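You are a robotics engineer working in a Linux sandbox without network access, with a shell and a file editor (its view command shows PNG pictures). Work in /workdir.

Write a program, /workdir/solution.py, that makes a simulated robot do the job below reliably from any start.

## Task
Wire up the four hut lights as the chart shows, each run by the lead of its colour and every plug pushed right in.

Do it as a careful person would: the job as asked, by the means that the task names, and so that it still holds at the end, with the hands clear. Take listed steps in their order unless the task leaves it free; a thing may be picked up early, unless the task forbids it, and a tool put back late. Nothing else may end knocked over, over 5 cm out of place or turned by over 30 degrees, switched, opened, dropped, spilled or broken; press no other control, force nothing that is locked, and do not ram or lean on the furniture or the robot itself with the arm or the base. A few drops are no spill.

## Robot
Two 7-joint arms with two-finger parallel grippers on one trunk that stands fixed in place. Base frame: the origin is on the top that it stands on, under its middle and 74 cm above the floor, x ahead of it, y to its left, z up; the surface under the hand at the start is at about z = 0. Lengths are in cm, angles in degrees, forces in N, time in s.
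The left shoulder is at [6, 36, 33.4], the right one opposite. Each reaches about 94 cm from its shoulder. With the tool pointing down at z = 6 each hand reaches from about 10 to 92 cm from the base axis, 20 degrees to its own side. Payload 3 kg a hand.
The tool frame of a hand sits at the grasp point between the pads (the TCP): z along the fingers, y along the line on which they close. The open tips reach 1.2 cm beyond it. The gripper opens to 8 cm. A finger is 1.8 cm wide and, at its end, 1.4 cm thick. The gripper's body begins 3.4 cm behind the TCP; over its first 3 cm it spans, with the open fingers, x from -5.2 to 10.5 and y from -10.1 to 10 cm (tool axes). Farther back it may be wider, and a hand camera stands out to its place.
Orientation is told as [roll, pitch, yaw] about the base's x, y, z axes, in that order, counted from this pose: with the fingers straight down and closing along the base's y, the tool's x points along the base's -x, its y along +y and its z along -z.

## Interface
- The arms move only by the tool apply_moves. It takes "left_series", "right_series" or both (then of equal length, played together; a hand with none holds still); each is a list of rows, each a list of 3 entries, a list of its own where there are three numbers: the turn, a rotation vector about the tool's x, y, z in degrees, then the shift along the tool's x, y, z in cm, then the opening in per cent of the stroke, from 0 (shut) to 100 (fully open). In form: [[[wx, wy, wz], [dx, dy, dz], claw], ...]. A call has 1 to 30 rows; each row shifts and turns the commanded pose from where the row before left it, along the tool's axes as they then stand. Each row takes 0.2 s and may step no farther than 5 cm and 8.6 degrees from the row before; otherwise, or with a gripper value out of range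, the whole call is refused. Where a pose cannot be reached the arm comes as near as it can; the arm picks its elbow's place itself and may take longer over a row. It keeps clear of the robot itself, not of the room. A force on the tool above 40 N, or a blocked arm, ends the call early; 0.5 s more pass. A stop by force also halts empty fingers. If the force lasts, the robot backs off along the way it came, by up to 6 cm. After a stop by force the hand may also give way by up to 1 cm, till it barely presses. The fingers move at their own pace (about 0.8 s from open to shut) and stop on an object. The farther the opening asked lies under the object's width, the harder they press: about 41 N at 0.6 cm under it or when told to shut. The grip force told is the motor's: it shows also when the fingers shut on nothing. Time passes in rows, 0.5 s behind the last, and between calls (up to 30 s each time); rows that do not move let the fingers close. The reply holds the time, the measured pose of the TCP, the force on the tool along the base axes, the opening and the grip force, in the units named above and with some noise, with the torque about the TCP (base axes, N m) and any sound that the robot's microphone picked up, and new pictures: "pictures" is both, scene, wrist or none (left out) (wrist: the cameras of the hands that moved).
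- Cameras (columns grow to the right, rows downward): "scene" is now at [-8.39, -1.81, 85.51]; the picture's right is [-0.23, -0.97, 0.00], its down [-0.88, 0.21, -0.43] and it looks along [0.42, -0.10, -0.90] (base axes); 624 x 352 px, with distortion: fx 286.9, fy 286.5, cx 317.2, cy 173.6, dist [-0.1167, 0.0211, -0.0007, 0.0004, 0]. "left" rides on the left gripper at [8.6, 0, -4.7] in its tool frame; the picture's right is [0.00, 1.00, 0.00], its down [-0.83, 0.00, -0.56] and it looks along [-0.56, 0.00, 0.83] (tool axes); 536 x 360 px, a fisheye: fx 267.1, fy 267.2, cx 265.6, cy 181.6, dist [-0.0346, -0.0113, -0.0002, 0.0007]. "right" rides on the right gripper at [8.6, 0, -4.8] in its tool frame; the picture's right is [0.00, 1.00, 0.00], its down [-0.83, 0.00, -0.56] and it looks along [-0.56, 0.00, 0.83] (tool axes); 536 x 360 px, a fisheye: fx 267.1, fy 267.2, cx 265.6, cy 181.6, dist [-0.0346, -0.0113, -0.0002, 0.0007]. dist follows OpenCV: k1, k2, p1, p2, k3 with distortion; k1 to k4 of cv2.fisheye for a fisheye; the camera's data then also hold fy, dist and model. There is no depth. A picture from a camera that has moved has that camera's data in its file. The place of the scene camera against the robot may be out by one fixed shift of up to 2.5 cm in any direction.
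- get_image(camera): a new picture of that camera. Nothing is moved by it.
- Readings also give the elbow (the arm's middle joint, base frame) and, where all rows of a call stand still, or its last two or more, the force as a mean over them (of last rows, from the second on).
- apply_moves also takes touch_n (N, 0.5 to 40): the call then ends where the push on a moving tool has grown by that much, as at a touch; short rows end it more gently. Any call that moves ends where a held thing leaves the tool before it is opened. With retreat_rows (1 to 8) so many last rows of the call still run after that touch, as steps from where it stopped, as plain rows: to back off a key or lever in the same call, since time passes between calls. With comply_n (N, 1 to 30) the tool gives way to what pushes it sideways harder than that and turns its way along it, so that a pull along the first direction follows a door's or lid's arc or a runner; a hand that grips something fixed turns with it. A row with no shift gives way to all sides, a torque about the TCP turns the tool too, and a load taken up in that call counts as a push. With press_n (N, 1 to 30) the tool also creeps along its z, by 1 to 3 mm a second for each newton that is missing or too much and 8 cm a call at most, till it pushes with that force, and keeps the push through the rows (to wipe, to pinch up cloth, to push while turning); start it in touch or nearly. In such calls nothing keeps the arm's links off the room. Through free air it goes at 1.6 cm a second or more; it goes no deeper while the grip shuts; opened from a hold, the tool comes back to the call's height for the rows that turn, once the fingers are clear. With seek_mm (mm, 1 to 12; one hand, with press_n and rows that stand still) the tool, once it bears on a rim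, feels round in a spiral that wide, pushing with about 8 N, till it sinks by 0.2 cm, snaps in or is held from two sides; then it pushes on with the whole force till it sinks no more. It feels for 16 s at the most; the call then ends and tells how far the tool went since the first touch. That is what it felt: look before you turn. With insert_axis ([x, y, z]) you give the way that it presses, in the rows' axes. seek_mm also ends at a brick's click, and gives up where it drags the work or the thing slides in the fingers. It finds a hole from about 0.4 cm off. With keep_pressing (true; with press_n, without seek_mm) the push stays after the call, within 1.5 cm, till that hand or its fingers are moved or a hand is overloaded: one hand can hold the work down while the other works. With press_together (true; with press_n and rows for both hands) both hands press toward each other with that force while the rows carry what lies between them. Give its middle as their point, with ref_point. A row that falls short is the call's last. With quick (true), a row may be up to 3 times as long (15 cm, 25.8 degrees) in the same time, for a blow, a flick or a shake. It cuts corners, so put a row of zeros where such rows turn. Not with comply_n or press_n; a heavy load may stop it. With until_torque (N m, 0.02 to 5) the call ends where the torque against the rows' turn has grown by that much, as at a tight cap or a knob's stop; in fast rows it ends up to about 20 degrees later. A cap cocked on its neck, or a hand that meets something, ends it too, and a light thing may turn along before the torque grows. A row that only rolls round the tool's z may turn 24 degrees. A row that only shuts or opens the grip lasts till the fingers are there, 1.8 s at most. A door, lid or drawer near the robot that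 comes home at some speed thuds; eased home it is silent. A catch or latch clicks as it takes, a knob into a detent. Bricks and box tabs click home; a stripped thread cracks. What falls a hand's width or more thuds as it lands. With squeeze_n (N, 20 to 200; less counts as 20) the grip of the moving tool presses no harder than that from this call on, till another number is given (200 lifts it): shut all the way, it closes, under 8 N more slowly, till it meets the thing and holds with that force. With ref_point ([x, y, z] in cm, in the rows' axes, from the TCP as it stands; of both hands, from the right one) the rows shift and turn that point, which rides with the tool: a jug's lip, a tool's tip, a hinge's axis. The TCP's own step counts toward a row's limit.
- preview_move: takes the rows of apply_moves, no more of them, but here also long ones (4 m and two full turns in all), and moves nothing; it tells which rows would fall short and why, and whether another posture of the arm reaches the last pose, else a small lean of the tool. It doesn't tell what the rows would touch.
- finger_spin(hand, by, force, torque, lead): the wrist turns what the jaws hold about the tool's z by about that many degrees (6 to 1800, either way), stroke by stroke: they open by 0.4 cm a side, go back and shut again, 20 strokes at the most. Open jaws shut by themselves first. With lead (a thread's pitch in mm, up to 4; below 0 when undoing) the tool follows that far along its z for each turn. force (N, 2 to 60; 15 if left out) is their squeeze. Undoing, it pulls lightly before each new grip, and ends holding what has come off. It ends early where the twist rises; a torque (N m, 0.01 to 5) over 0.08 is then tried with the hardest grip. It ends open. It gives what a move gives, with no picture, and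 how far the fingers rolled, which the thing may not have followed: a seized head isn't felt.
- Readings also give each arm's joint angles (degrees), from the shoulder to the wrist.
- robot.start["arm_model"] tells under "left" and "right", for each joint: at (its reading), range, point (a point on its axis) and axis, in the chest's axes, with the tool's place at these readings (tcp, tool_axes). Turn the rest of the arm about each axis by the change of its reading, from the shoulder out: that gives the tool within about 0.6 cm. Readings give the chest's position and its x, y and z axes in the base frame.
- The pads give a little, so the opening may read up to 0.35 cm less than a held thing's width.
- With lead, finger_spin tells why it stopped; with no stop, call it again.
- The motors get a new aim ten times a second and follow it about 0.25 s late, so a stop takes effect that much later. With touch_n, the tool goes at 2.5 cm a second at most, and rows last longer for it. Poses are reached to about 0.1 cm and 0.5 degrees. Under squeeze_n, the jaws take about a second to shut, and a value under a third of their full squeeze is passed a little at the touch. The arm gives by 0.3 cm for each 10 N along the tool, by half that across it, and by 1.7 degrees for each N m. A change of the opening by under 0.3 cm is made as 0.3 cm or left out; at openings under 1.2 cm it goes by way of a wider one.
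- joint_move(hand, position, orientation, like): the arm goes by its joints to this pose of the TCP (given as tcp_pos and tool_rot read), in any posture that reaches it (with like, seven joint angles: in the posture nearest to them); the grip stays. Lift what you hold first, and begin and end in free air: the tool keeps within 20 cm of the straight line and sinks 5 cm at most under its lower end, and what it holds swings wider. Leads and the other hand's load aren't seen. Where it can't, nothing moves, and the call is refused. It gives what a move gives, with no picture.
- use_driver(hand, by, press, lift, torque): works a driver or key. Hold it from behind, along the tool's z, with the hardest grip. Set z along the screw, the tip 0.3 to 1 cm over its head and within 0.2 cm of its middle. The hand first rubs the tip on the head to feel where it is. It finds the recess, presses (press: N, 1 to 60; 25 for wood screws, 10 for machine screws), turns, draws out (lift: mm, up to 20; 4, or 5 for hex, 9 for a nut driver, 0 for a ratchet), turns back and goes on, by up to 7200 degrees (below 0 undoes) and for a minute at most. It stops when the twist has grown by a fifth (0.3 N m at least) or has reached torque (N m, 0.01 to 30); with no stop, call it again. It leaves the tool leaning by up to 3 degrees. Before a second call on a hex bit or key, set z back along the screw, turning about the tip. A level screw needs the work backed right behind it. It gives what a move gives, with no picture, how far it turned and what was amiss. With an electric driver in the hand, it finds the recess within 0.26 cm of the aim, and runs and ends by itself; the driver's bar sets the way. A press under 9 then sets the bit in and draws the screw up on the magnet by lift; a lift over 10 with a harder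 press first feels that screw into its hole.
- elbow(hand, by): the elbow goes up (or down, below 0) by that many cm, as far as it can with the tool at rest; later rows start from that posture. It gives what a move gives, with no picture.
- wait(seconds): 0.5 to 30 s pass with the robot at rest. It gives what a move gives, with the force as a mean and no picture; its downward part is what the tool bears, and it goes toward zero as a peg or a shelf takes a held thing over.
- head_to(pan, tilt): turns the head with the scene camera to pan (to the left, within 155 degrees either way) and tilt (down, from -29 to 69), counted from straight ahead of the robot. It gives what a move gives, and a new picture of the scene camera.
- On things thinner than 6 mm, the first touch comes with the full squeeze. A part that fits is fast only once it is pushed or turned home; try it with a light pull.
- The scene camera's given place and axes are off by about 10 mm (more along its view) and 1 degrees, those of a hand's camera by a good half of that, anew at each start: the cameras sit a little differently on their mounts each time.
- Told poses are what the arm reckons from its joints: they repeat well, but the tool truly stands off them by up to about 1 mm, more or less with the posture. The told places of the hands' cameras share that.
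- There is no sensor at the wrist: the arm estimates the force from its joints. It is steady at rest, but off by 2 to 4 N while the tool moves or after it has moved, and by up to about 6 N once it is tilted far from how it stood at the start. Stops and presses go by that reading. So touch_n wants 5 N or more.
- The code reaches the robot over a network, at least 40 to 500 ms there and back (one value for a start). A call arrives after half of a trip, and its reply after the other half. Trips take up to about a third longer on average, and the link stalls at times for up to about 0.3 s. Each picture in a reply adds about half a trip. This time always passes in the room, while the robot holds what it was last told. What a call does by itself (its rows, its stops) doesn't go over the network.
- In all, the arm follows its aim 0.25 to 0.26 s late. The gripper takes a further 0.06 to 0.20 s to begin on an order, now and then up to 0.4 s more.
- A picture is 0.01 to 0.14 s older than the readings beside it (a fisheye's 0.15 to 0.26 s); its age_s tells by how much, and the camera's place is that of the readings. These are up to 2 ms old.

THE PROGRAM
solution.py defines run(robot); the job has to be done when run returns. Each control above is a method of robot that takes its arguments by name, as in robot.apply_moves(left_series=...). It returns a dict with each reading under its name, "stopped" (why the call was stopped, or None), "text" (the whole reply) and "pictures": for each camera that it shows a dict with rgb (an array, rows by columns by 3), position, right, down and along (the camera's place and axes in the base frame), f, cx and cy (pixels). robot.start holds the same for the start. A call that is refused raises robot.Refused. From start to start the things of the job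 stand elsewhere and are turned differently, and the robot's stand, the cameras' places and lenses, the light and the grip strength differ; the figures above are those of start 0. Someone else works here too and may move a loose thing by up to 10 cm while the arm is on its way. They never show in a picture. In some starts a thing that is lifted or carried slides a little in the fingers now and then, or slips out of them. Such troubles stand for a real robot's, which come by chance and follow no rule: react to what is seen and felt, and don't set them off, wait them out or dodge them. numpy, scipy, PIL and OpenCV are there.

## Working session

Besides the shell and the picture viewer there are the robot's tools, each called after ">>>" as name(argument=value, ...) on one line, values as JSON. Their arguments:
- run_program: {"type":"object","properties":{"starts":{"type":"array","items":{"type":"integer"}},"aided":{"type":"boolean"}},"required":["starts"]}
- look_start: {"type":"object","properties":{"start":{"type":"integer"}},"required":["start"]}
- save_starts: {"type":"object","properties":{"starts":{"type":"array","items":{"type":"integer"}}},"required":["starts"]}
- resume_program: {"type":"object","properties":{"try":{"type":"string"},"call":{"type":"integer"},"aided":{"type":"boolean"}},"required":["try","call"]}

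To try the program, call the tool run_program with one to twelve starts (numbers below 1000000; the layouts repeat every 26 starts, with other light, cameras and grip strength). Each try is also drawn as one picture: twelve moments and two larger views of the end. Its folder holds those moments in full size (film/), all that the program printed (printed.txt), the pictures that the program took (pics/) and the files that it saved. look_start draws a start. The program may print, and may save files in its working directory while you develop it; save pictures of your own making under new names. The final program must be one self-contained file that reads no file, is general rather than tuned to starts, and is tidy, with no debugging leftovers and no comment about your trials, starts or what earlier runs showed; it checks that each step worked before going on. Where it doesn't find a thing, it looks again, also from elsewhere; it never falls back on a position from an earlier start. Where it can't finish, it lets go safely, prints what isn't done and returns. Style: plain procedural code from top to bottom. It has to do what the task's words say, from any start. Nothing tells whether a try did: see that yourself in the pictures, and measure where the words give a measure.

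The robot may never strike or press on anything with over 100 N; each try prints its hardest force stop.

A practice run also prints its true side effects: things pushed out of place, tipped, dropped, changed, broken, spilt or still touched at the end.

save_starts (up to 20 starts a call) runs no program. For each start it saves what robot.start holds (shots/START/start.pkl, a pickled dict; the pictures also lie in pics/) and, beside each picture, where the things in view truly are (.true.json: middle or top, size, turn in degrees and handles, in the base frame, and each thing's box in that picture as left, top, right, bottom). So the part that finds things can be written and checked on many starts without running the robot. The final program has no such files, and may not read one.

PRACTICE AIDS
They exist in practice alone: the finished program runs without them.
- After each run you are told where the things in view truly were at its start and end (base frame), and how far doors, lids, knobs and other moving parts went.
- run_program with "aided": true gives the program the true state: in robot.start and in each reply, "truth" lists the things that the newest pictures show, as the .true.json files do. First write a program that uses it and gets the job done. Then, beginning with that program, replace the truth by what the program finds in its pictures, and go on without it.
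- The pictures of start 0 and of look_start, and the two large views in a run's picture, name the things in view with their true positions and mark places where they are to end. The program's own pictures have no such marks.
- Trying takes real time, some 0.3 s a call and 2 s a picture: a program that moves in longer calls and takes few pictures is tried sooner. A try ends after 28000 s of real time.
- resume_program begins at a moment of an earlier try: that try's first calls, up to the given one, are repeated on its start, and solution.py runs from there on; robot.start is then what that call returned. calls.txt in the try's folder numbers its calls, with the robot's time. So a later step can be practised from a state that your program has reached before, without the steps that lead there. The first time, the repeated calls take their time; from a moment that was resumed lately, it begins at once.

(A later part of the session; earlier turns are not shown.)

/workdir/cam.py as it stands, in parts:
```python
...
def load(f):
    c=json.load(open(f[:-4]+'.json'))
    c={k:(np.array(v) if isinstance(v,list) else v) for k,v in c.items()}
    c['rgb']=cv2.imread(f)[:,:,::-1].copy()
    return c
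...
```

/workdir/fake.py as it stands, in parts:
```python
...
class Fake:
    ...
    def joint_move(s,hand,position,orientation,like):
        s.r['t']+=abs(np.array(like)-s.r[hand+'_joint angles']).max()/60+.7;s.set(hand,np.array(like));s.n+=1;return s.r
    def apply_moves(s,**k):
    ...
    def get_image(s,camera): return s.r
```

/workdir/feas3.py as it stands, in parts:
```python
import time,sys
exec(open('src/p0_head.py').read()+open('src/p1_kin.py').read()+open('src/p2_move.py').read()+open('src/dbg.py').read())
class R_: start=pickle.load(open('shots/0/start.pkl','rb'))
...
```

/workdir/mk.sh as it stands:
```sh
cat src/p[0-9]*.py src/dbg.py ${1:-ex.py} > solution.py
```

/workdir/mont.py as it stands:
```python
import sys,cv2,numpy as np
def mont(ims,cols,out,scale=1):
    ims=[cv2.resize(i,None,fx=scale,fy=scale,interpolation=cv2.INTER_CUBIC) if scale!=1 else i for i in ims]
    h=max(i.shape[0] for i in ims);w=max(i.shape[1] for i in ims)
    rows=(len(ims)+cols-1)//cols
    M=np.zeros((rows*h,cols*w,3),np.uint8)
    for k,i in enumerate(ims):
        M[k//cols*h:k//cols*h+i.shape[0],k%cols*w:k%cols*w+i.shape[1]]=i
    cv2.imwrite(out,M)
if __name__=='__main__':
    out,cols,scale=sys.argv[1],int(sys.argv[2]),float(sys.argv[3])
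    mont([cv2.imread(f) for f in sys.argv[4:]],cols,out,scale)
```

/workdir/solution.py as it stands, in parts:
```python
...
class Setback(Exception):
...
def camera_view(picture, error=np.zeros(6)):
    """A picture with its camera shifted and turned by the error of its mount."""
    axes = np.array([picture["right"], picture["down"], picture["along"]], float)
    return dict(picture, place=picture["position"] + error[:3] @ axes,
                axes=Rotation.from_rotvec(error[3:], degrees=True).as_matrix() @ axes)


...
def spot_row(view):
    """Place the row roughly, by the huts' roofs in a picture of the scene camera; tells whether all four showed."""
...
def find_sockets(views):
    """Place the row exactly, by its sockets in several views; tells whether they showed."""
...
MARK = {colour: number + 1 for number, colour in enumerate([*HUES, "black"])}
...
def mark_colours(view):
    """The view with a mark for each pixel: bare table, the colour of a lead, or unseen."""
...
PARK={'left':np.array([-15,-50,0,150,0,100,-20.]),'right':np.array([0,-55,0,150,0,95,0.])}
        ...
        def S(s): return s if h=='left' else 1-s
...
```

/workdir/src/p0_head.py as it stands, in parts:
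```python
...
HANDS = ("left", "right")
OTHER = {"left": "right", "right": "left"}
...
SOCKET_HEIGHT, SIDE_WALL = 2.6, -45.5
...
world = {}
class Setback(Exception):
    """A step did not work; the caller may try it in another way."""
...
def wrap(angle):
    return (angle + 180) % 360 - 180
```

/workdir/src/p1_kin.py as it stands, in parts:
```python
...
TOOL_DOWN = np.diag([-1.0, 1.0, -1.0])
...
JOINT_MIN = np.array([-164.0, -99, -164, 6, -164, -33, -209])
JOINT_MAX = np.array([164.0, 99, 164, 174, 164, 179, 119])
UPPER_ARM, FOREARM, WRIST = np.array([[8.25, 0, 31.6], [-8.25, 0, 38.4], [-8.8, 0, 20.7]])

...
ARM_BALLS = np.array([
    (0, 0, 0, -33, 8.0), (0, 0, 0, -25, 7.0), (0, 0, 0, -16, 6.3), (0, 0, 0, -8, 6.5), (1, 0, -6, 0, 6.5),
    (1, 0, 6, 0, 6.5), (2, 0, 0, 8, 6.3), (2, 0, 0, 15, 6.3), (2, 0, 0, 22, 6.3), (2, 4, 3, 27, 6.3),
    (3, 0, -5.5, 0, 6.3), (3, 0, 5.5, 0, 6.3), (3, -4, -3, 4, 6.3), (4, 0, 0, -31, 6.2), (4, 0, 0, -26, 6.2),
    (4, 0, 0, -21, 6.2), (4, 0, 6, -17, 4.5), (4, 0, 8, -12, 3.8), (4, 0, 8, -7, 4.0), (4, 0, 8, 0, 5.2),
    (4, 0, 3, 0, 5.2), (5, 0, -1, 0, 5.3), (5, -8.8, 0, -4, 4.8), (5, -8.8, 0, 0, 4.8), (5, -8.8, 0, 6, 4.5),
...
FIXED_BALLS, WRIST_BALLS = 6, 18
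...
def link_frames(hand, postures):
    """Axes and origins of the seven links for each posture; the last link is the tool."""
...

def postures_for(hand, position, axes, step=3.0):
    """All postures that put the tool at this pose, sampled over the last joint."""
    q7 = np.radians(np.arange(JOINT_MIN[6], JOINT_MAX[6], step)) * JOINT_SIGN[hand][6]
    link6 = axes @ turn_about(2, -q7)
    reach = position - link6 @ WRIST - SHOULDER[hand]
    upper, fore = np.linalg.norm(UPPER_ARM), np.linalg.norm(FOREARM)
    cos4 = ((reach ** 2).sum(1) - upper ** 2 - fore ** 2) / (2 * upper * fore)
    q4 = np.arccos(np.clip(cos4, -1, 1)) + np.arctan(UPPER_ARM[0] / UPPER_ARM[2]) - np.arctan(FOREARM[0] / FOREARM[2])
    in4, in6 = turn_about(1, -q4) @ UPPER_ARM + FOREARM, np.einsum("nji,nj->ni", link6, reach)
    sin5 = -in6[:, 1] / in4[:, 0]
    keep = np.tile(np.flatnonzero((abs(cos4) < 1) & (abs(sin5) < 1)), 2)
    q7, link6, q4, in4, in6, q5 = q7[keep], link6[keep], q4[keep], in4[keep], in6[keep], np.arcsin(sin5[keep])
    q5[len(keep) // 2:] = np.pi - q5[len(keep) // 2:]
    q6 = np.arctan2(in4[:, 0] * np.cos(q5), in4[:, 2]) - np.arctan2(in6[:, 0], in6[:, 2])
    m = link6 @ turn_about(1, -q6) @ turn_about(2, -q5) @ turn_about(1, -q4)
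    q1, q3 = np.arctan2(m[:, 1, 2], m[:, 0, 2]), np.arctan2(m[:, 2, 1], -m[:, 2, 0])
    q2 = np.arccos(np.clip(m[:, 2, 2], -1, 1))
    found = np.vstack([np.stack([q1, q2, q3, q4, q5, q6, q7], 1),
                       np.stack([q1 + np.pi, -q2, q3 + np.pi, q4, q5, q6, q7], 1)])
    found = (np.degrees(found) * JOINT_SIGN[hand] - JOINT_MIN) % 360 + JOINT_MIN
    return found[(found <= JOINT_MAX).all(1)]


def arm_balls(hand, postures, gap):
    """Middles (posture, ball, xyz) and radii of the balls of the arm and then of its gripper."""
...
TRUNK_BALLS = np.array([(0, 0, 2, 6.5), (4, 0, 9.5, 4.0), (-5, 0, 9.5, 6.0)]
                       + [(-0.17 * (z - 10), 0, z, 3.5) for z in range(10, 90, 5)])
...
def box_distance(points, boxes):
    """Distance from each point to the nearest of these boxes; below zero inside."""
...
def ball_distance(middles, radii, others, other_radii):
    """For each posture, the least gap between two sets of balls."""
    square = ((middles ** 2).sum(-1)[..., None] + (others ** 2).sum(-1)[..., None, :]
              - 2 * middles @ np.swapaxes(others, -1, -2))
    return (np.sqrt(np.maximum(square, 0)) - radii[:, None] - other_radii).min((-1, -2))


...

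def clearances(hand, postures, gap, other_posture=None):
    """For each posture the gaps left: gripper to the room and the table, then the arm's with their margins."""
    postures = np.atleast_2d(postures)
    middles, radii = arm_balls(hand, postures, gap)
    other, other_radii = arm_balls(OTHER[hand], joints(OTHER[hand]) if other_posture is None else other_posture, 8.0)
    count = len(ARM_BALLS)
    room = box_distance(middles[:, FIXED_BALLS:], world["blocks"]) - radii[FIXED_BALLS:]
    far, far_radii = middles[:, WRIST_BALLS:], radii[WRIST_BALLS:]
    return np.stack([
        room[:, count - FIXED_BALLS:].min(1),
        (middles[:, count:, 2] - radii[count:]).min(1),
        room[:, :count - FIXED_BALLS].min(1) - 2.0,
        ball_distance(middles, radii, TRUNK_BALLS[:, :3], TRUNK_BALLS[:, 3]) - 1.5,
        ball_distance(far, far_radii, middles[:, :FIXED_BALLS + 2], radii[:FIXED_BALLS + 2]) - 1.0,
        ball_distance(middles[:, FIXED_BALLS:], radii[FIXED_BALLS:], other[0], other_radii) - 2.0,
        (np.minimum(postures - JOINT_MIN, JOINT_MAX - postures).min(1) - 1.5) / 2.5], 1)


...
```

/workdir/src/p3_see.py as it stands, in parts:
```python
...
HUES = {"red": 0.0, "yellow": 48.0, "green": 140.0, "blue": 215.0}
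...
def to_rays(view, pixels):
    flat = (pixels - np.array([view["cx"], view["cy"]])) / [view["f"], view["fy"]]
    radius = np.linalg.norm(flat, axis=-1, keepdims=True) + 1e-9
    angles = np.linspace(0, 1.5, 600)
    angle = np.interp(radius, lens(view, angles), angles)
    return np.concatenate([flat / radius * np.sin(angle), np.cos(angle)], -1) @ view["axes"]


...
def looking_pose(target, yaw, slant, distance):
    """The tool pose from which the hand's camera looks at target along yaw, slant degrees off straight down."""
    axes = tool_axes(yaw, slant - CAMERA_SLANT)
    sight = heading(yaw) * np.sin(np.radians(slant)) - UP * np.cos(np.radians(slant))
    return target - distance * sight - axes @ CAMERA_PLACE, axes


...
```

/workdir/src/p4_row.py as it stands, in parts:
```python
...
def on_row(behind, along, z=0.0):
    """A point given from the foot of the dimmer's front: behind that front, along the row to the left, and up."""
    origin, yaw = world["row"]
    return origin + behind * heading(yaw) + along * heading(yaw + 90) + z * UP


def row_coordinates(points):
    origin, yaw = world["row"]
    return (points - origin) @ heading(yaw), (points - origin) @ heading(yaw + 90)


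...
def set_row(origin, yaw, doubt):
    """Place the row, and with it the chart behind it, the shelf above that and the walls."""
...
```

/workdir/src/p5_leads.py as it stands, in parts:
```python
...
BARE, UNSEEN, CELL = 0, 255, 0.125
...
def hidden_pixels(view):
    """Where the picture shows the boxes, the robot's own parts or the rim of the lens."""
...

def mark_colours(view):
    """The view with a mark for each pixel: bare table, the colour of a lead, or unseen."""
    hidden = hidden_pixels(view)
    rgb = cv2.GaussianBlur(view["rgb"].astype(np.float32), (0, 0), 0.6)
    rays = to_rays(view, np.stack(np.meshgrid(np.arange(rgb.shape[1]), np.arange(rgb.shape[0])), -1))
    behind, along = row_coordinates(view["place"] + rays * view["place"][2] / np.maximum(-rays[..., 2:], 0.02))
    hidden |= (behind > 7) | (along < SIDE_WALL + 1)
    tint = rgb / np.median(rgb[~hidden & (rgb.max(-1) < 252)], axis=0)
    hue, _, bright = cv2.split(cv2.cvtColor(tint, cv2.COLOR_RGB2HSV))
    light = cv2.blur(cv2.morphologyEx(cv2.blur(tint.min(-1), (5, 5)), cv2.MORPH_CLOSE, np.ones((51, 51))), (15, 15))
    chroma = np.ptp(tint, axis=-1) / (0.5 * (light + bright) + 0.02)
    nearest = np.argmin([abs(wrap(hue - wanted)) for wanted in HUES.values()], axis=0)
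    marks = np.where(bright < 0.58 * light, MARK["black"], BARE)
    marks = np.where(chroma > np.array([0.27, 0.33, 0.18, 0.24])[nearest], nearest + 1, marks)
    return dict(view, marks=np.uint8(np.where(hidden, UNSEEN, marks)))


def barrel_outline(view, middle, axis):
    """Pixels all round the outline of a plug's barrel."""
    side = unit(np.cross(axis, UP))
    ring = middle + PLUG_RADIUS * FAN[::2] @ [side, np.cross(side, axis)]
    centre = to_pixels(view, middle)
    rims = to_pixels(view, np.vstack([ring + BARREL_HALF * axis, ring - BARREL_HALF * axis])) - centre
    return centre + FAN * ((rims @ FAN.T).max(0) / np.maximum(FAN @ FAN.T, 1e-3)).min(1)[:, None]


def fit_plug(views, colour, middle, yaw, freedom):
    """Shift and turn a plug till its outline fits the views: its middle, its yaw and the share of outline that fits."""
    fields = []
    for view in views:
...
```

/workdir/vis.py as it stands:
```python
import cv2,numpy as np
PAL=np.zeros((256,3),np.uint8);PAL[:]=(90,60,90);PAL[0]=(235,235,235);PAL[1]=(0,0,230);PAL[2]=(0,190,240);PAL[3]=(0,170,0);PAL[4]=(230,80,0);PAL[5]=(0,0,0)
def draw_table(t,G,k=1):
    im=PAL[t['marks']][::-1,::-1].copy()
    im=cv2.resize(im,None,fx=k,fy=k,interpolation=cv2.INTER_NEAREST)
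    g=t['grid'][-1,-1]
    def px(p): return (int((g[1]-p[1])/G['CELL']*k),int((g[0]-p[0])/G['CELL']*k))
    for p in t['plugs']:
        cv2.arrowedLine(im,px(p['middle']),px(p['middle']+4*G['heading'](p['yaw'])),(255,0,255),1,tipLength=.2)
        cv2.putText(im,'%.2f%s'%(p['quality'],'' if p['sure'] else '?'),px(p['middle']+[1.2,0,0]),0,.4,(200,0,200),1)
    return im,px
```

View /workdir/v/a.png

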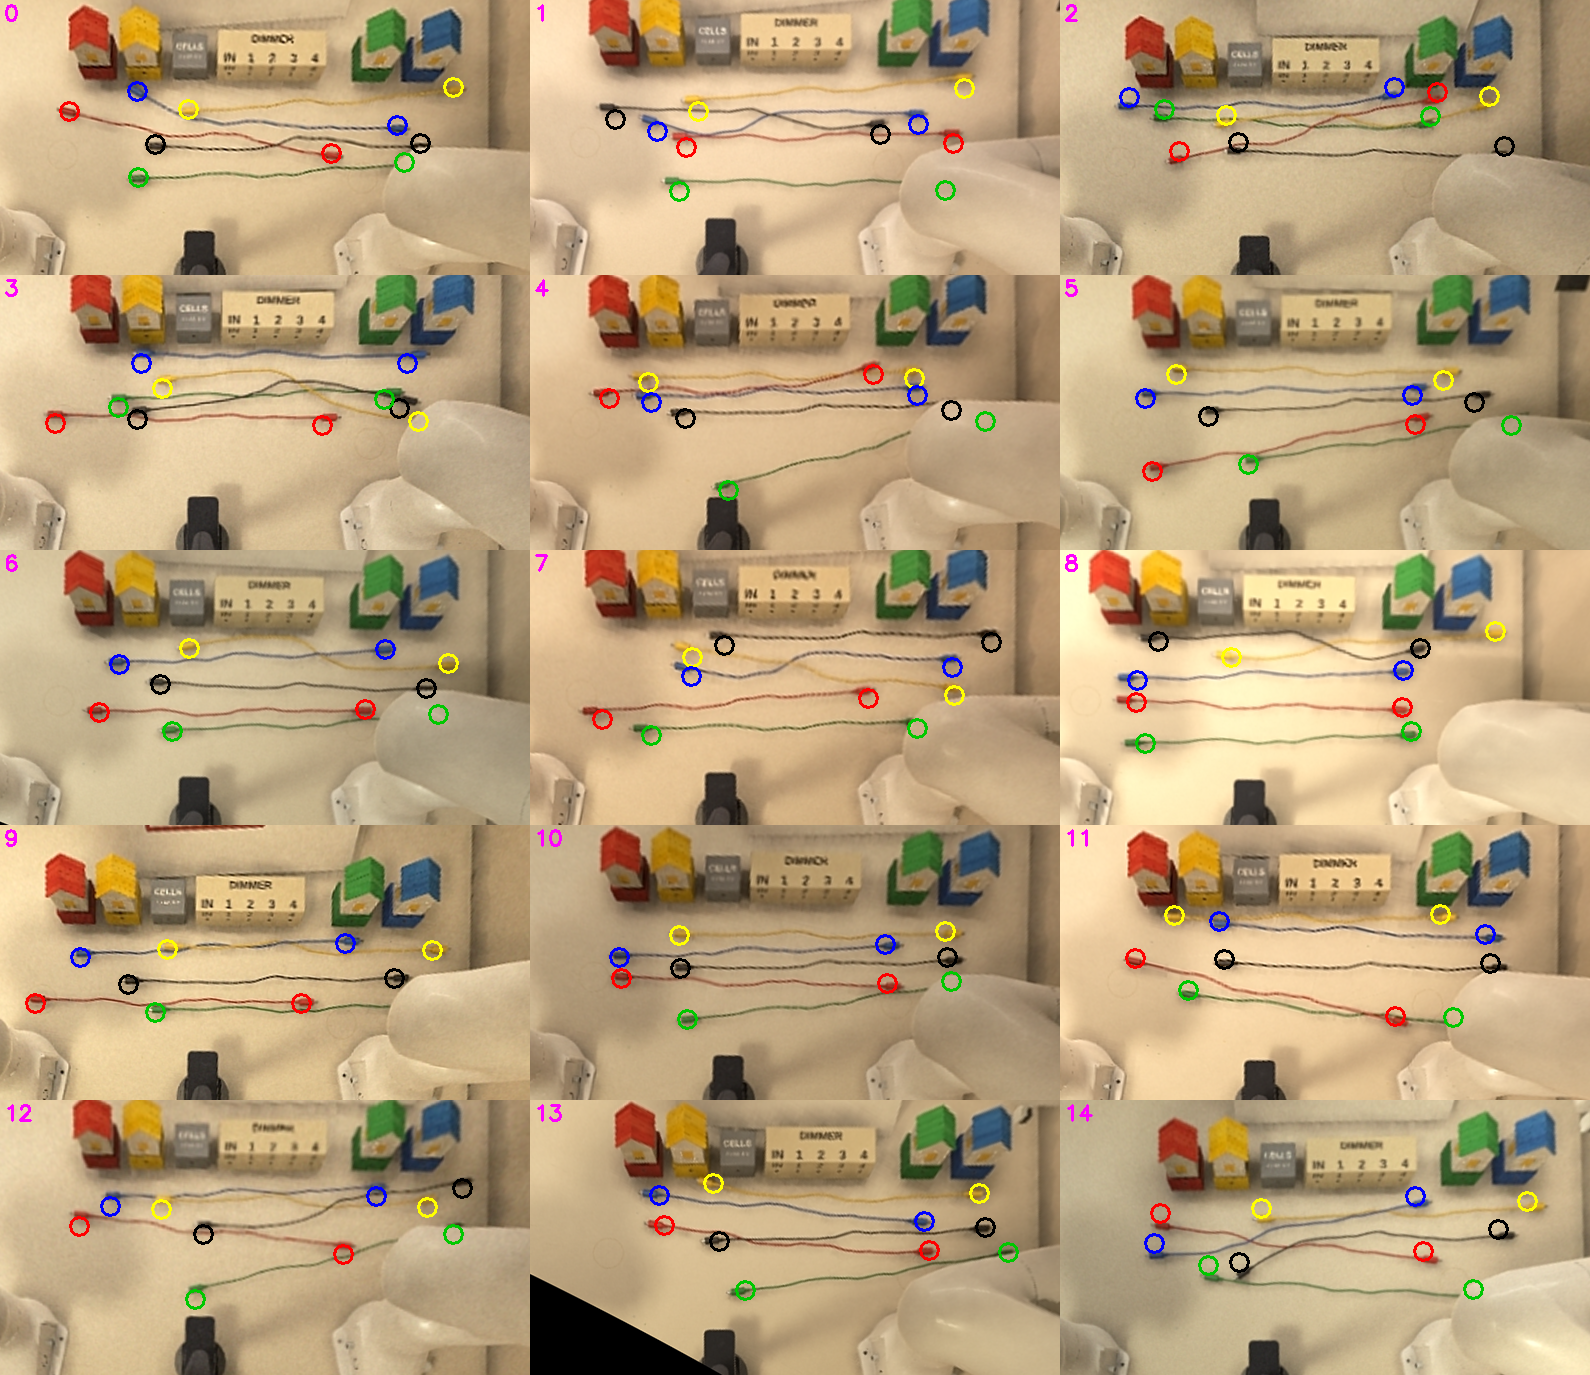

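```bash
cd /workdir && cp -r src src_old && python - <<'EOF'
import re
s=open('src/p1_kin.py').read()
a=s.index('def clearances(')
s=s[:a]+'''def clearances(hand, postures, gap, other_posture):
    """For each posture the gaps left: gripper to the room and the table, then the arm's with their margins."""
    postures = np.atleast_2d(postures)
    middles, radii = arm_balls(hand, postures, gap)
    other, other_radii = arm_balls(OTHER[hand], other_posture, 8.0)
    count = len(ARM_BALLS)
    room = box_distance(middles[:, FIXED_BALLS:], world["blocks"]) - radii[FIXED_BALLS:]
    far, far_radii = middles[:, WRIST_BALLS:], radii[WRIST_BALLS:]
    return np.stack([
        room[:, count - FIXED_BALLS:].min(1),
        (middles[:, count:, 2] - radii[count:]).min(1),
        room[:, :count - FIXED_BALLS].min(1) - 2.0,
        ball_distance(middles, radii, TRUNK_BALLS[:, :3], TRUNK_BALLS[:, 3]) - 1.5,
        ball_distance(far, far_radii, middles[:, :FIXED_BALLS + 2], radii[:FIXED_BALLS + 2]) - 1.0,
        ball_distance(middles[:, FIXED_BALLS:], radii[FIXED_BALLS:], other[0], other_radii) - 3.0,
        (np.minimum(postures - JOINT_MIN, JOINT_MAX - postures).min(1) - 1.5) / 2.5], 1)


def good_postures(hand, poses, gap):
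    """Postures at the first pose that also serve the later ones, each with a cost that grows near obstacles."""
    start = last = postures_for(hand, *poses[0])
    cost = np.zeros(len(start))
    for k, pose in enumerate(poses):
        if k and len(start):
            there = postures_for(hand, *pose)
            if not len(there):
                return start[:0], cost[:0]
            apart = np.linalg.norm(last[:, None] - there, axis=-1)
            keep = apart.min(1) < 25 + 6 * np.linalg.norm(pose[0] - poses[k - 1][0])
            start, cost, last = start[keep], cost[keep], there[apart.argmin(1)[keep]]
        if not len(start):
            break
        gaps = clearances(hand, last, gap, PARK[OTHER[hand]])[:, 2:]
        keep = gaps.min(1) > 0
        start, cost, last = start[keep], np.maximum(cost, np.exp(-gaps / 2).sum(1))[keep], last[keep]
    return start, cost + np.maximum(abs(start[:, 2]) - 50, 0) / 80


def carrying_room(hand, postures, ends, leash):
    """The room left for a carried lead: near the straight way, before the row, hand upright and cord slack."""
    axes, origins = link_frames(hand, postures)
    tool, (anchor, length) = origins[:, 6], leash
    detour = np.linalg.norm(tool[:, None] - ends, axis=-1).sum(1) - np.linalg.norm(ends[1] - ends[0])
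    return np.stack([10 - detour, -4.5 - row_coordinates(tool)[0], 20 * (-axes[:, 6, 2, 2] - 0.55),
                     length - np.linalg.norm(tool - anchor, axis=1)], 1)


def bend_path(path, shortfall):
    """Bend a path between its ends, so that it is short and lacks no room."""
    count, path, pull = len(path) - 2, path.copy(), 0.02
    chain = pull * np.kron(2 * np.eye(count) - np.eye(count, k=1) - np.eye(count, k=-1), np.eye(7))
    for _ in range(18):
        nudged = path[1:-1] + np.vstack([np.zeros(7), np.eye(7) * 0.2])[:, None]
        tries = 2 * np.maximum(shortfall(nudged.reshape(-1, 7)), 0).reshape(8, count, -1)
        if tries[0].max() < 1.0:
            break
        slope = ((tries[1:] - tries[0]) / 0.2).transpose(1, 0, 2)
        normal = block_diag(*(slope @ slope.transpose(0, 2, 1) + 0.01 * np.eye(7))) + chain
        downhill = (slope @ tries[0][..., None])[..., 0] - pull * np.diff(path, 2, axis=0)
        step = np.linalg.solve(normal, downhill.ravel()).reshape(count, 7)
        path[1:-1] = np.clip(path[1:-1] - step / max(1, abs(step).max() / 12), JOINT_MIN + 1, JOINT_MAX - 1)
    return path


def plan_path(hand, corners, gap, other_posture, leash):
    """The postures to pass on a clear way from the first corner to the last, or None."""
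    ends = link_frames(hand, corners[[0, -1]])[1][:, 6]

    def room(postures):
        gaps = clearances(hand, postures, gap, other_posture) - [1.0, 3.6, 0, 0, 0, 0, -0.5]
        return gaps if leash is None else np.hstack([gaps, carrying_room(hand, postures, ends, leash)])

    along = np.r_[0, np.cumsum(abs(np.diff(corners, axis=0)).max(1) + 1e-6)]
    share = np.linspace(0, 1, int(max(along[-1] / 12, np.linalg.norm(ends[1] - ends[0]) / 4)) + 3)
    path = np.stack([np.interp(share * along[-1], along, corners[:, j]) for j in range(7)], 1)
    least = np.minimum(room(corners[[0, -1]]).min(0) - 0.3, 0)
    path = bend_path(path, lambda postures: least + 1.3 - room(postures))

    def straight(i, j):
        parts = np.linspace(0, 1, int(abs(path[j] - path[i]).max() / 3) + 3)[:, None]
        between = path[i] + parts * (path[j] - path[i])
        tool = link_frames(hand, between)[1][:, 6]
        way = tool[-1] - tool[0]
        stray = tool - tool[0] - np.clip((tool - tool[0]) @ way / (way @ way + 1e-6), 0, 1)[:, None] * way
        return (np.linalg.norm(stray, axis=1).max() < 12 and tool[:, 2].min() > min(tool[0, 2], tool[-1, 2]) - 3
                and (room(between) > least).all())

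    route, i = [], 0
    while i < len(path) - 1:
        if not straight(i, i + 1):
            return None
        j = i + 1
        while j < len(path) - 1 and straight(i, j + 1):
            j += 1
        route.append(path[j])
        i = j
    return route


def plan_travel(hand, start, goals, costs, gap, other_posture, leash=None, effort=8):
    """A route to one of the goal postures, the cheapest and nearest first; None if there is none."""
    picks = []
    for i in np.argsort(costs + np.linalg.norm(goals - start, axis=1) / 250):
        if len(picks) < 4 and all(abs(goals[i] - goal).max() > 25 for goal in picks):
            picks.append(goals[i])
    chance = np.random.default_rng(0)
    for attempt in range(effort):
        for goal in picks:
            corners = [start, goal]
            if attempt:
                detour = (start + goal) / 2 + attempt / 6 * chance.normal(0, 1, 7) * [30, 15, 30, 15, 50, 40, 50]
                if leash is None and attempt % 2:
                    detour[[1, 3, 5]] = TUCKED
                corners.insert(1, np.clip(detour, JOINT_MIN + 8, JOINT_MAX - 8))
            route = plan_path(hand, np.array(corners), gap, other_posture, leash)
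            if route:
                return route
    return None
'''
s=s.replace('''UPPER_ARM, FOREARM, WRIST =''','''PARK = {"left": np.array([-25.0, -50, 0, 140, 0, 90, -20]), "right": np.array([0.0, -60, 0, 110, 0, 60, 0])}
TUCKED = [-25.0, 150.0, 60.0]
UPPER_ARM, FOREARM, WRIST =''')
s=s.replace('def postures_for(hand, position, axes, step=3.0)','def postures_for(hand, position, axes, step=2.0)')
open('src/p1_kin.py','w').write(s)
EOF
cat > src/p2_move.py <<'EOF'


# ---------------------------------------------------------------- moving

STILL = (np.zeros(3), np.zeros(3))


def note(reply):
    """Keep the readings of a reply."""
    if "left_tcp_pos" in reply:
        world["reading"] = reply
    return reply


def reading(hand, name):
    return np.array(world["reading"][f"{hand}_{name}"], float)


def joints(hand):
    return reading(hand, "joint angles")


def finger_gap(hand):
    return float(reading(hand, "finger_gap"))


def tool_pose(hand):
    axes = Rotation.from_euler("xyz", reading(hand, "tool_rot"), degrees=True).as_matrix() @ TOOL_DOWN
    return reading(hand, "tcp_pos"), axes


def play(robot, hand, rows, **options):
    """Play rows of (turn, shift) with the opening that this hand was last given."""
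    series = [[[float(v) for v in turn], [float(v) for v in shift], world["opening"][hand]] for turn, shift in rows]
    reply = note(robot.apply_moves(**{f"{hand}_series": series}, **options))
    if reply["stopped"]: dbg("stop", hand, reply["stopped"][:150])
    return reply


def set_fingers(robot, hand, gap):
    if world["opening"][hand] != gap / 0.08:
        world["opening"][hand] = gap / 0.08
        play(robot, hand, [STILL])


def glide(robot, hand, position, axes=None, step=2.0, **options):
    """Move the tool in a straight line; tells how far from its aim it ended."""
    start, now = tool_pose(hand)
    turn = Rotation.from_matrix(now.T @ (now if axes is None else axes)).as_rotvec(degrees=True)
    count = int(min(30, max(np.linalg.norm(position - start) / step, np.linalg.norm(turn) / 6) + 1))
    rows = []
    for _ in range(count):
        rows.append((turn / count, now.T @ (position - start) / count))
        now = now @ Rotation.from_rotvec(turn / count, degrees=True).as_matrix()
    play(robot, hand, rows, **options)
    return np.linalg.norm(tool_pose(hand)[0] - position)


def follow(robot, hand, route):
    """Take the arm through the postures of a route; tells whether it got through."""
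    for posture in route:
        axes, origins = link_frames(hand, posture)
        angles = Rotation.from_matrix(axes[0, 6] @ TOOL_DOWN).as_euler("xyz", degrees=True)
        try:
            reply = note(robot.joint_move(hand=hand, position=origins[0, 6].tolist(), orientation=angles.tolist(),
                                          like=posture.tolist()))
        except robot.Refused as why:
            dbg("refused", hand, posture.round(), clearances(hand, posture, 2, joints(OTHER[hand])).round(1), why)
            return False
        if reply["stopped"]:
            dbg("follow stopped", hand, posture.round(), joints(hand), reply["stopped"])
            raise Setback(f"the {hand} arm was stopped on its way")
        if abs(joints(hand) - posture).max() > 15:
            dbg("follow off", hand, posture.round(), joints(hand))
            return False
    return True


def travel(robot, hand, goals, costs, leash=None):
    """Take the arm through free air to one of the goal postures."""
    for _ in range(4):
        route = plan_travel(hand, joints(hand), goals, costs, finger_gap(hand), joints(OTHER[hand]), leash)
        if not route:
            dbg("no route", hand, joints(hand), len(goals), goals[:1].round(), joints(OTHER[hand]))
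            break
        if follow(robot, hand, route):
            return
        costs = costs + 2.0 * (abs(goals - route[-1]).max(1) < 25)
    raise Setback(f"the {hand} arm found no way")


def park(robot, hand):
    if abs(joints(hand) - PARK[hand]).max() > 15:
        travel(robot, hand, PARK[hand][None], np.zeros(1))


def call_up(robot, hand):
    """Make this the working hand; the other one gets out of its way."""
    park(robot, OTHER[hand])
    world["hands"] = hand, OTHER[hand]
EOF
cat > src/dbg.py <<'EOF'


# ---- debugging helpers
import pickle, time
np.set_printoptions(precision=2, suppress=True, linewidth=200)
NSNAP=[0]
def dbg(*a): print('%.0f'%world['reading']['t'],*a)
def dump(name,x):
    pickle.dump(x,open(f'd{NSNAP[0]:03d}_{name}.pkl','wb')); NSNAP[0]+=1
def snap(robot,cam,name=''):
    r=robot.get_image(camera=cam)
    return r
def st(h,tag=''):
    r=world['reading']
    print(tag,'t',r['t'],h,r[h+'_tcp_pos'],r[h+'_tool_rot'],'F',r[h+'_contact_force'],'gap',r[h+'_finger_gap'],[l[:110] for l in r['text'].split('\n') if not l.startswith(('t:','left_','right_','chest','head','left joints','right joints'))])
EOF
cat > t6.py <<'EOF'
import sys,time
src=''.join(open(f'src/{f}').read() for f in sorted(__import__('os').listdir('src')) if f[0]=='p' and f[1] in '01234')+open('src/dbg.py').read()
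exec(src)
world['reading']={'t':0}
for o in ([39.55,-13.6,0],[35.5,-8.6,0],[39.55,-18.6,0]):
    set_row(np.array(o),0,0)
    for h in HANDS:
        print(h,link_frames(h,PARK[h])[1][0,[3,4,6]].round().tolist(),clearances(h,PARK[h],2.4,PARK[OTHER[h]]).round(1))
        prev=PARK[h]
        for al in (25,-3,-28,25):
            pose=looking_pose(on_row(-11,al),0,0,28)
            P,c=good_postures(h,[pose],2.4)
            t=time.time()
            if not len(P): print('  ',al,'none');continue
            r=plan_travel(h,prev,P,c,2.4,PARK[OTHER[h]])
            r2=r and plan_travel(h,r[-1],PARK[h][None],np.zeros(1),2.4,PARK[OTHER[h]])
            print('  ',al,len(P),c.min().round(2),r and (len(r),r[-1].round()),r2 and len(r2),'%.1fs'%(time.time()-t))
            if r: prev=r[-1]
EOF
python t6.py
```

```text
left [[-11.0, 28.0, 60.0], [24.0, 44.0, 68.0], [32.0, 48.0, 48.0]] [[12.7 46.4  9.1 11.7 19.3 38.7 13. ]]
   25 77 0.1 (2, array([-13.,  -2.,  47., 142.,  21.,  71.,  21.])) 3 0.2s
   -3 35 0.1 (1, array([ 38.,  29.,  20., 101.,  20.,  72.,  47.])) 3 0.3s
   -28 none
   25 77 0.1 (1, array([-13.,  -2.,  47., 142.,  21.,  71.,  21.])) 3 0.1s
right [[-17.0, -36.0, 56.0], [7.0, -36.0, 87.0], [29.0, -36.0, 89.0]] [[12.8 80.5  9.3 20.1 32.2 38.7 15. ]]
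   25 49 0.1 (3, array([  8.,  30.,  49., 112.,   6.,  68.,  53.])) 3 1.0s
   -3 49 0.1 (1, array([ -8.,  -7.,  36., 146.,  19.,  72.,  15.])) 3 0.3s
   -28 74 0.12 (1, array([-27., -13.,  18., 154.,  -2.,  73.,  -9.])) 3 0.2s
   25 49 0.1 (2, array([ 21.,  25.,  34., 111.,  15.,  69.,  47.])) 3 0.5s
left [[-11.0, 28.0, 60.0], [24.0, 44.0, 68.0], [32.0, 48.0, 48.0]] [[ 9.6 46.4  5.1 11.7 19.3 38.7 13. ]]
   25 76 0.11 (2, array([  1., -13.,  30., 152.,  23.,  72.,  15.])) 2 0.8s
   -3 38 0.1 (1, array([ 30.,  20.,  27., 116.,  21.,  67.,  45.])) 5 0.7s
   -28 none
   25 76 0.11 (1, array([ 25., -11.,   6., 153.,  19.,  70.,  19.])) 2 0.3s
right [[-17.0, -36.0, 56.0], [7.0, -36.0, 87.0], [29.0, -36.0, 89.0]] [[ 7.8 80.5  4.3 20.1 32.2 38.7 15. ]]
   25 47 0.1 (3, array([ 42.,  25.,  18., 107.,  23.,  69.,  47.])) 3 0.9s
   -3 39 0.1 (1, array([ 30.,  -7.,   7., 148.,  22.,  69.,  23.])) 3 0.3s
   -28 64 0.21 (1, array([ -2., -20.,   1., 161.,  -0.,  73.,  -1.])) 3 0.4s
   25 47 0.1 (2, array([ 36.,  26.,  25., 108.,  20.,  68.,  49.])) 3 0.8s
left [[-11.0, 28.0, 60.0], [24.0, 44.0, 68.0], [32.0, 48.0, 48.0]] [[12.7 46.4  9.1 11.7 19.3 38.7 13. ]]
   25 70 0.1 (2, array([ 90.,   5., -51., 136.,  25.,  72.,  23.])) 3 0.4s
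   -3 36 0.1 (1, array([ 74.,  37., -22.,  88.,  41.,  83.,  39.])) 3 0.5s
   -28 none
   25 70 0.1 (1, array([ 57.,   3., -18., 136.,  23.,  70.,  25.])) 2 0.2s
right [[-17.0, -36.0, 56.0], [7.0, -36.0, 87.0], [29.0, -36.0, 89.0]] [[16.9 80.5 14.3 20.1 32.2 38.7 15. ]]
   25 66 0.1 (4, array([ 56.,  16.,  -8., 119.,  29.,  72.,  33.])) 4 0.7s
   -3 58 0.11 (1, array([ 45., -10., -24., 150.,   9.,  71.,  17.])) 4 0.2s
   -28 77 0.11 (1, array([ 25., -14., -42., 151., -17.,  74.,  -3.])) 3 0.8s
   25 66 0.1 (2, array([ 56.,  16.,  -8., 119.,  29.,  72.,  33.])) 4 0.3s
```

```bash
cd /workdir && cat > ex.py <<'EOF'
EOF
sh mk.sh && cat > t7.py <<'EOF'
import sys,glob
exec(open('solution.py').read())
from vis import *
from mont import mont
ims=[]
for d in sys.argv[1:]:
    s=int(d.split('start')[1]); S=pickle.load(open(f'shots/{s}/start.pkl','rb'))
    world.update(seated=set(),wiring={c:('1','2') for c in MARK})
    spot_row(camera_view(S['pictures']['scene']))
    V=pickle.load(open(d+'/views.pkl','rb'));W=[]
    for h,n,v,r in V:
        world['reading']=r
        W.append((h,n,camera_view(dict(v,tool=(*tool_pose(h),finger_gap(h))),pickle.load(open(d+f'/e_{h}.pkl','rb')))))
    find_sockets([v for h,n,v in W if n[0]=='s' and n[1]!='p'])
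    for h,n,v in W:
        if n=='top2':
            m=mark_colours(v)
            ims+=[v['rgb'][::-1,::-1,::-1].copy(),PAL[m['marks']][::-1,::-1].copy()]
mont(ims,2,'v/a.png',1.5)
EOF
python t7.py runs/012_start0 runs/012_start15
```

```text
DBG row [ 39.5  -13.49   0.  ] -0.04 [0.29 0.5  0.38 0.5  0.5  0.5  0.5  0.5  0.21 0.1 ] [0.04 0.02 0.03 0.04 0.02 0.01 0.01 0.03 0.01 0.01]
DBG row [ 39.57 -13.57   0.  ] 0.09 [0.3  0.5  0.5  0.5  0.5  0.5  0.5  0.5  0.14 0.12] [0.03 0.02 0.01 0.01 0.01 0.02 0.03 0.01 0.04 0.05]
```

View /workdir/v/a.png

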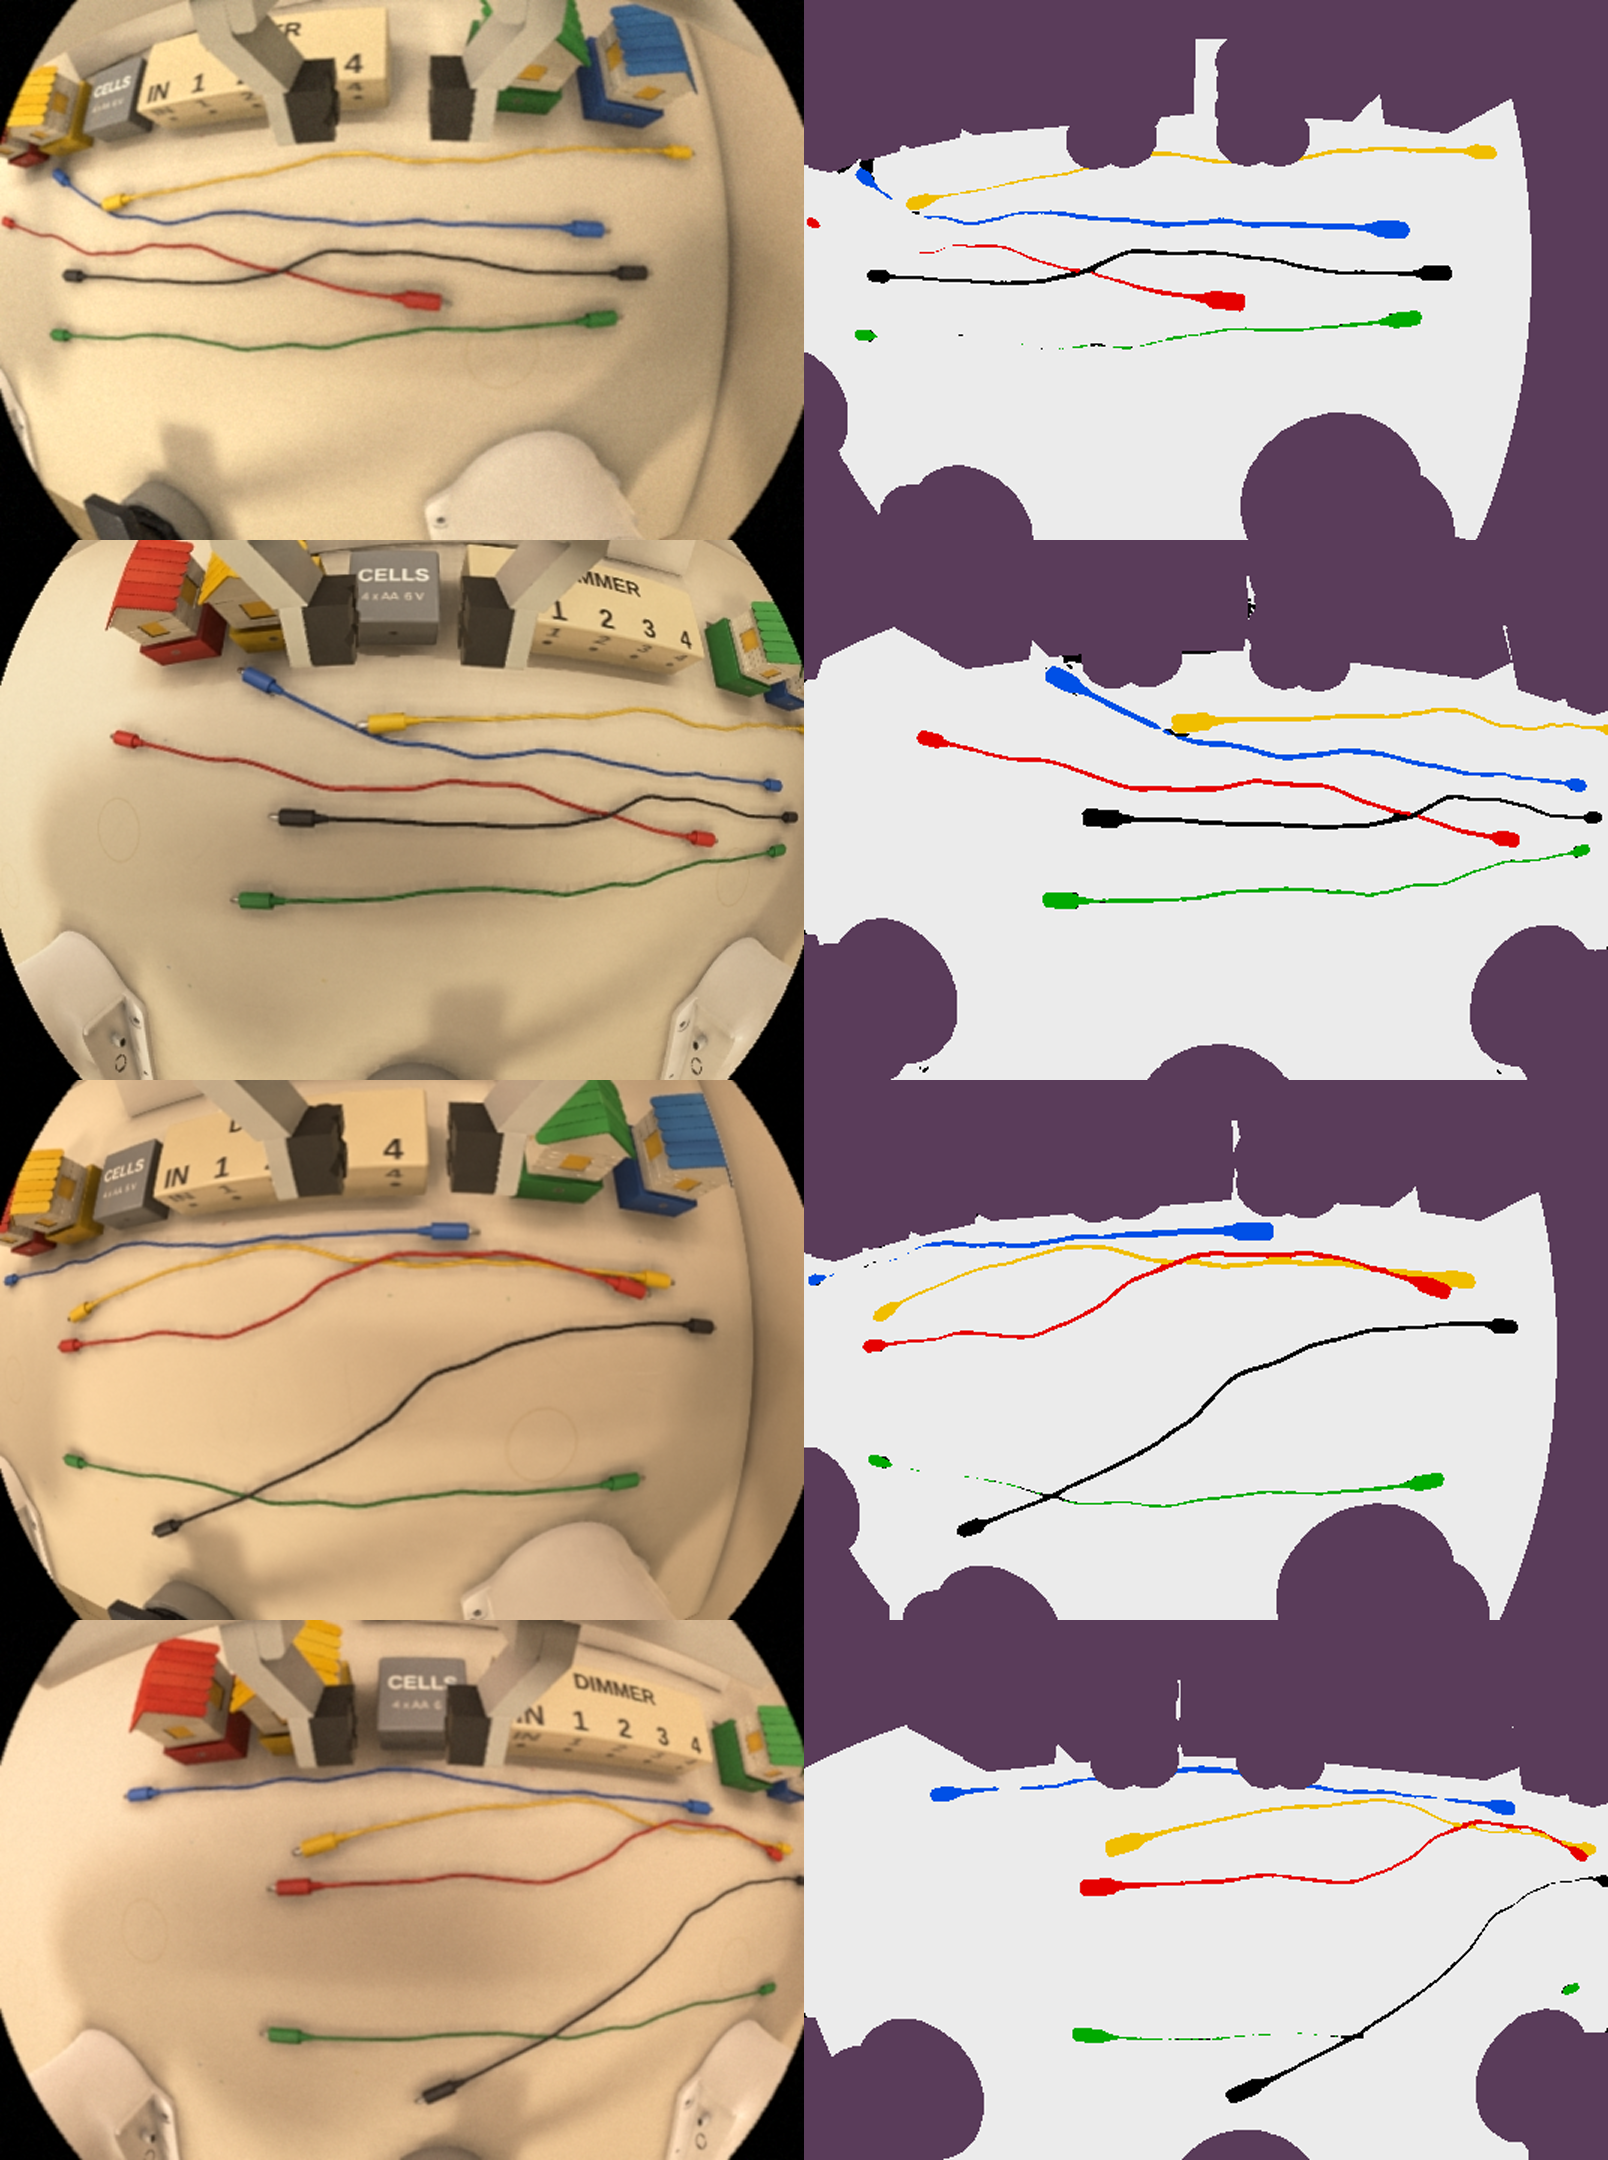

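```bash
cd /workdir && python - <<'EOF'
s=open('src/p5_leads.py').read()
a=s.index('def mark_colours('); b=s.index('def barrel_outline(')
s=s[:a]+'''def mark_colours(view):
    """The view with a mark for each pixel: bare table, the colour of a lead, or unseen."""
    def blur(image, spread):
        return cv2.GaussianBlur(np.float32(image), (0, 0), spread)

    hidden, rgb = hidden_pixels(view), blur(view["rgb"], 0.5)
    rays = to_rays(view, np.stack(np.meshgrid(np.arange(rgb.shape[1]), np.arange(rgb.shape[0])), -1))
    behind, along = row_coordinates(view["place"] + rays * view["place"][2] / np.maximum(-rays[..., 2:], 0.02))
    hidden |= (behind > 7) | (along < SIDE_WALL + 1)
    pixels_per_cm = view["f"] / max(view["place"][2], 13)
    filled = np.where(hidden[..., None], np.median(view["rgb"][~hidden], axis=0), view["rgb"])
    table = np.float32(cv2.medianBlur(np.uint8(filled), 2 * int(2.6 * pixels_per_cm) + 1)) + 1
    for _ in range(2):
        loss = 1 - rgb / table
        bare = ~hidden & (cv2.dilate(np.uint8((loss.max(-1) > 0.4) | (np.ptp(loss, axis=-1) > 0.14)), np.ones((5, 5))) == 0)
        weight = blur(bare, 0.7 * pixels_per_cm)[..., None] + 0.02
        table = (blur(rgb * bare[..., None], 0.7 * pixels_per_cm) + 0.02 * table) / weight
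    loss = (1 - rgb / table) * ~hidden[..., None]
    deepest = cv2.dilate(blur(loss.max(-1), 0.5), np.ones((7, 7)))
    tint = blur(loss, 1.3)
    hue = cv2.cvtColor(1 - tint, cv2.COLOR_RGB2HSV)[..., 0]
    marks = np.argmin([abs(wrap(hue - wanted)) for wanted in HUES.values()], axis=0) + 1
    grey = np.ptp(tint, axis=-1) < 0.24 * tint.max(-1)
    marks[grey] = np.where(deepest[grey] > 0.45, MARK["black"], BARE)
    marks[loss.max(-1) < np.clip(0.6 * deepest, 0.24, 0.48)] = BARE
    return dict(view, marks=np.uint8(np.where(hidden, UNSEEN, marks)))


'''+s[b:]
open('src/p5_leads.py','w').write(s)
EOF
sh mk.sh && time python t7.py runs/012_start0 runs/012_start15
```

```text
DBG row [ 39.5  -13.49   0.  ] -0.04 [0.29 0.5  0.38 0.5  0.5  0.5  0.5  0.5  0.21 0.1 ] [0.04 0.02 0.03 0.04 0.02 0.01 0.01 0.03 0.01 0.01]
DBG row [ 39.57 -13.57   0.  ] 0.09 [0.3  0.5  0.5  0.5  0.5  0.5  0.5  0.5  0.14 0.12] [0.03 0.02 0.01 0.01 0.01 0.02 0.03 0.01 0.04 0.05]
real	0m6.197s
user	0m5.601s
sys	0m0.633s
```

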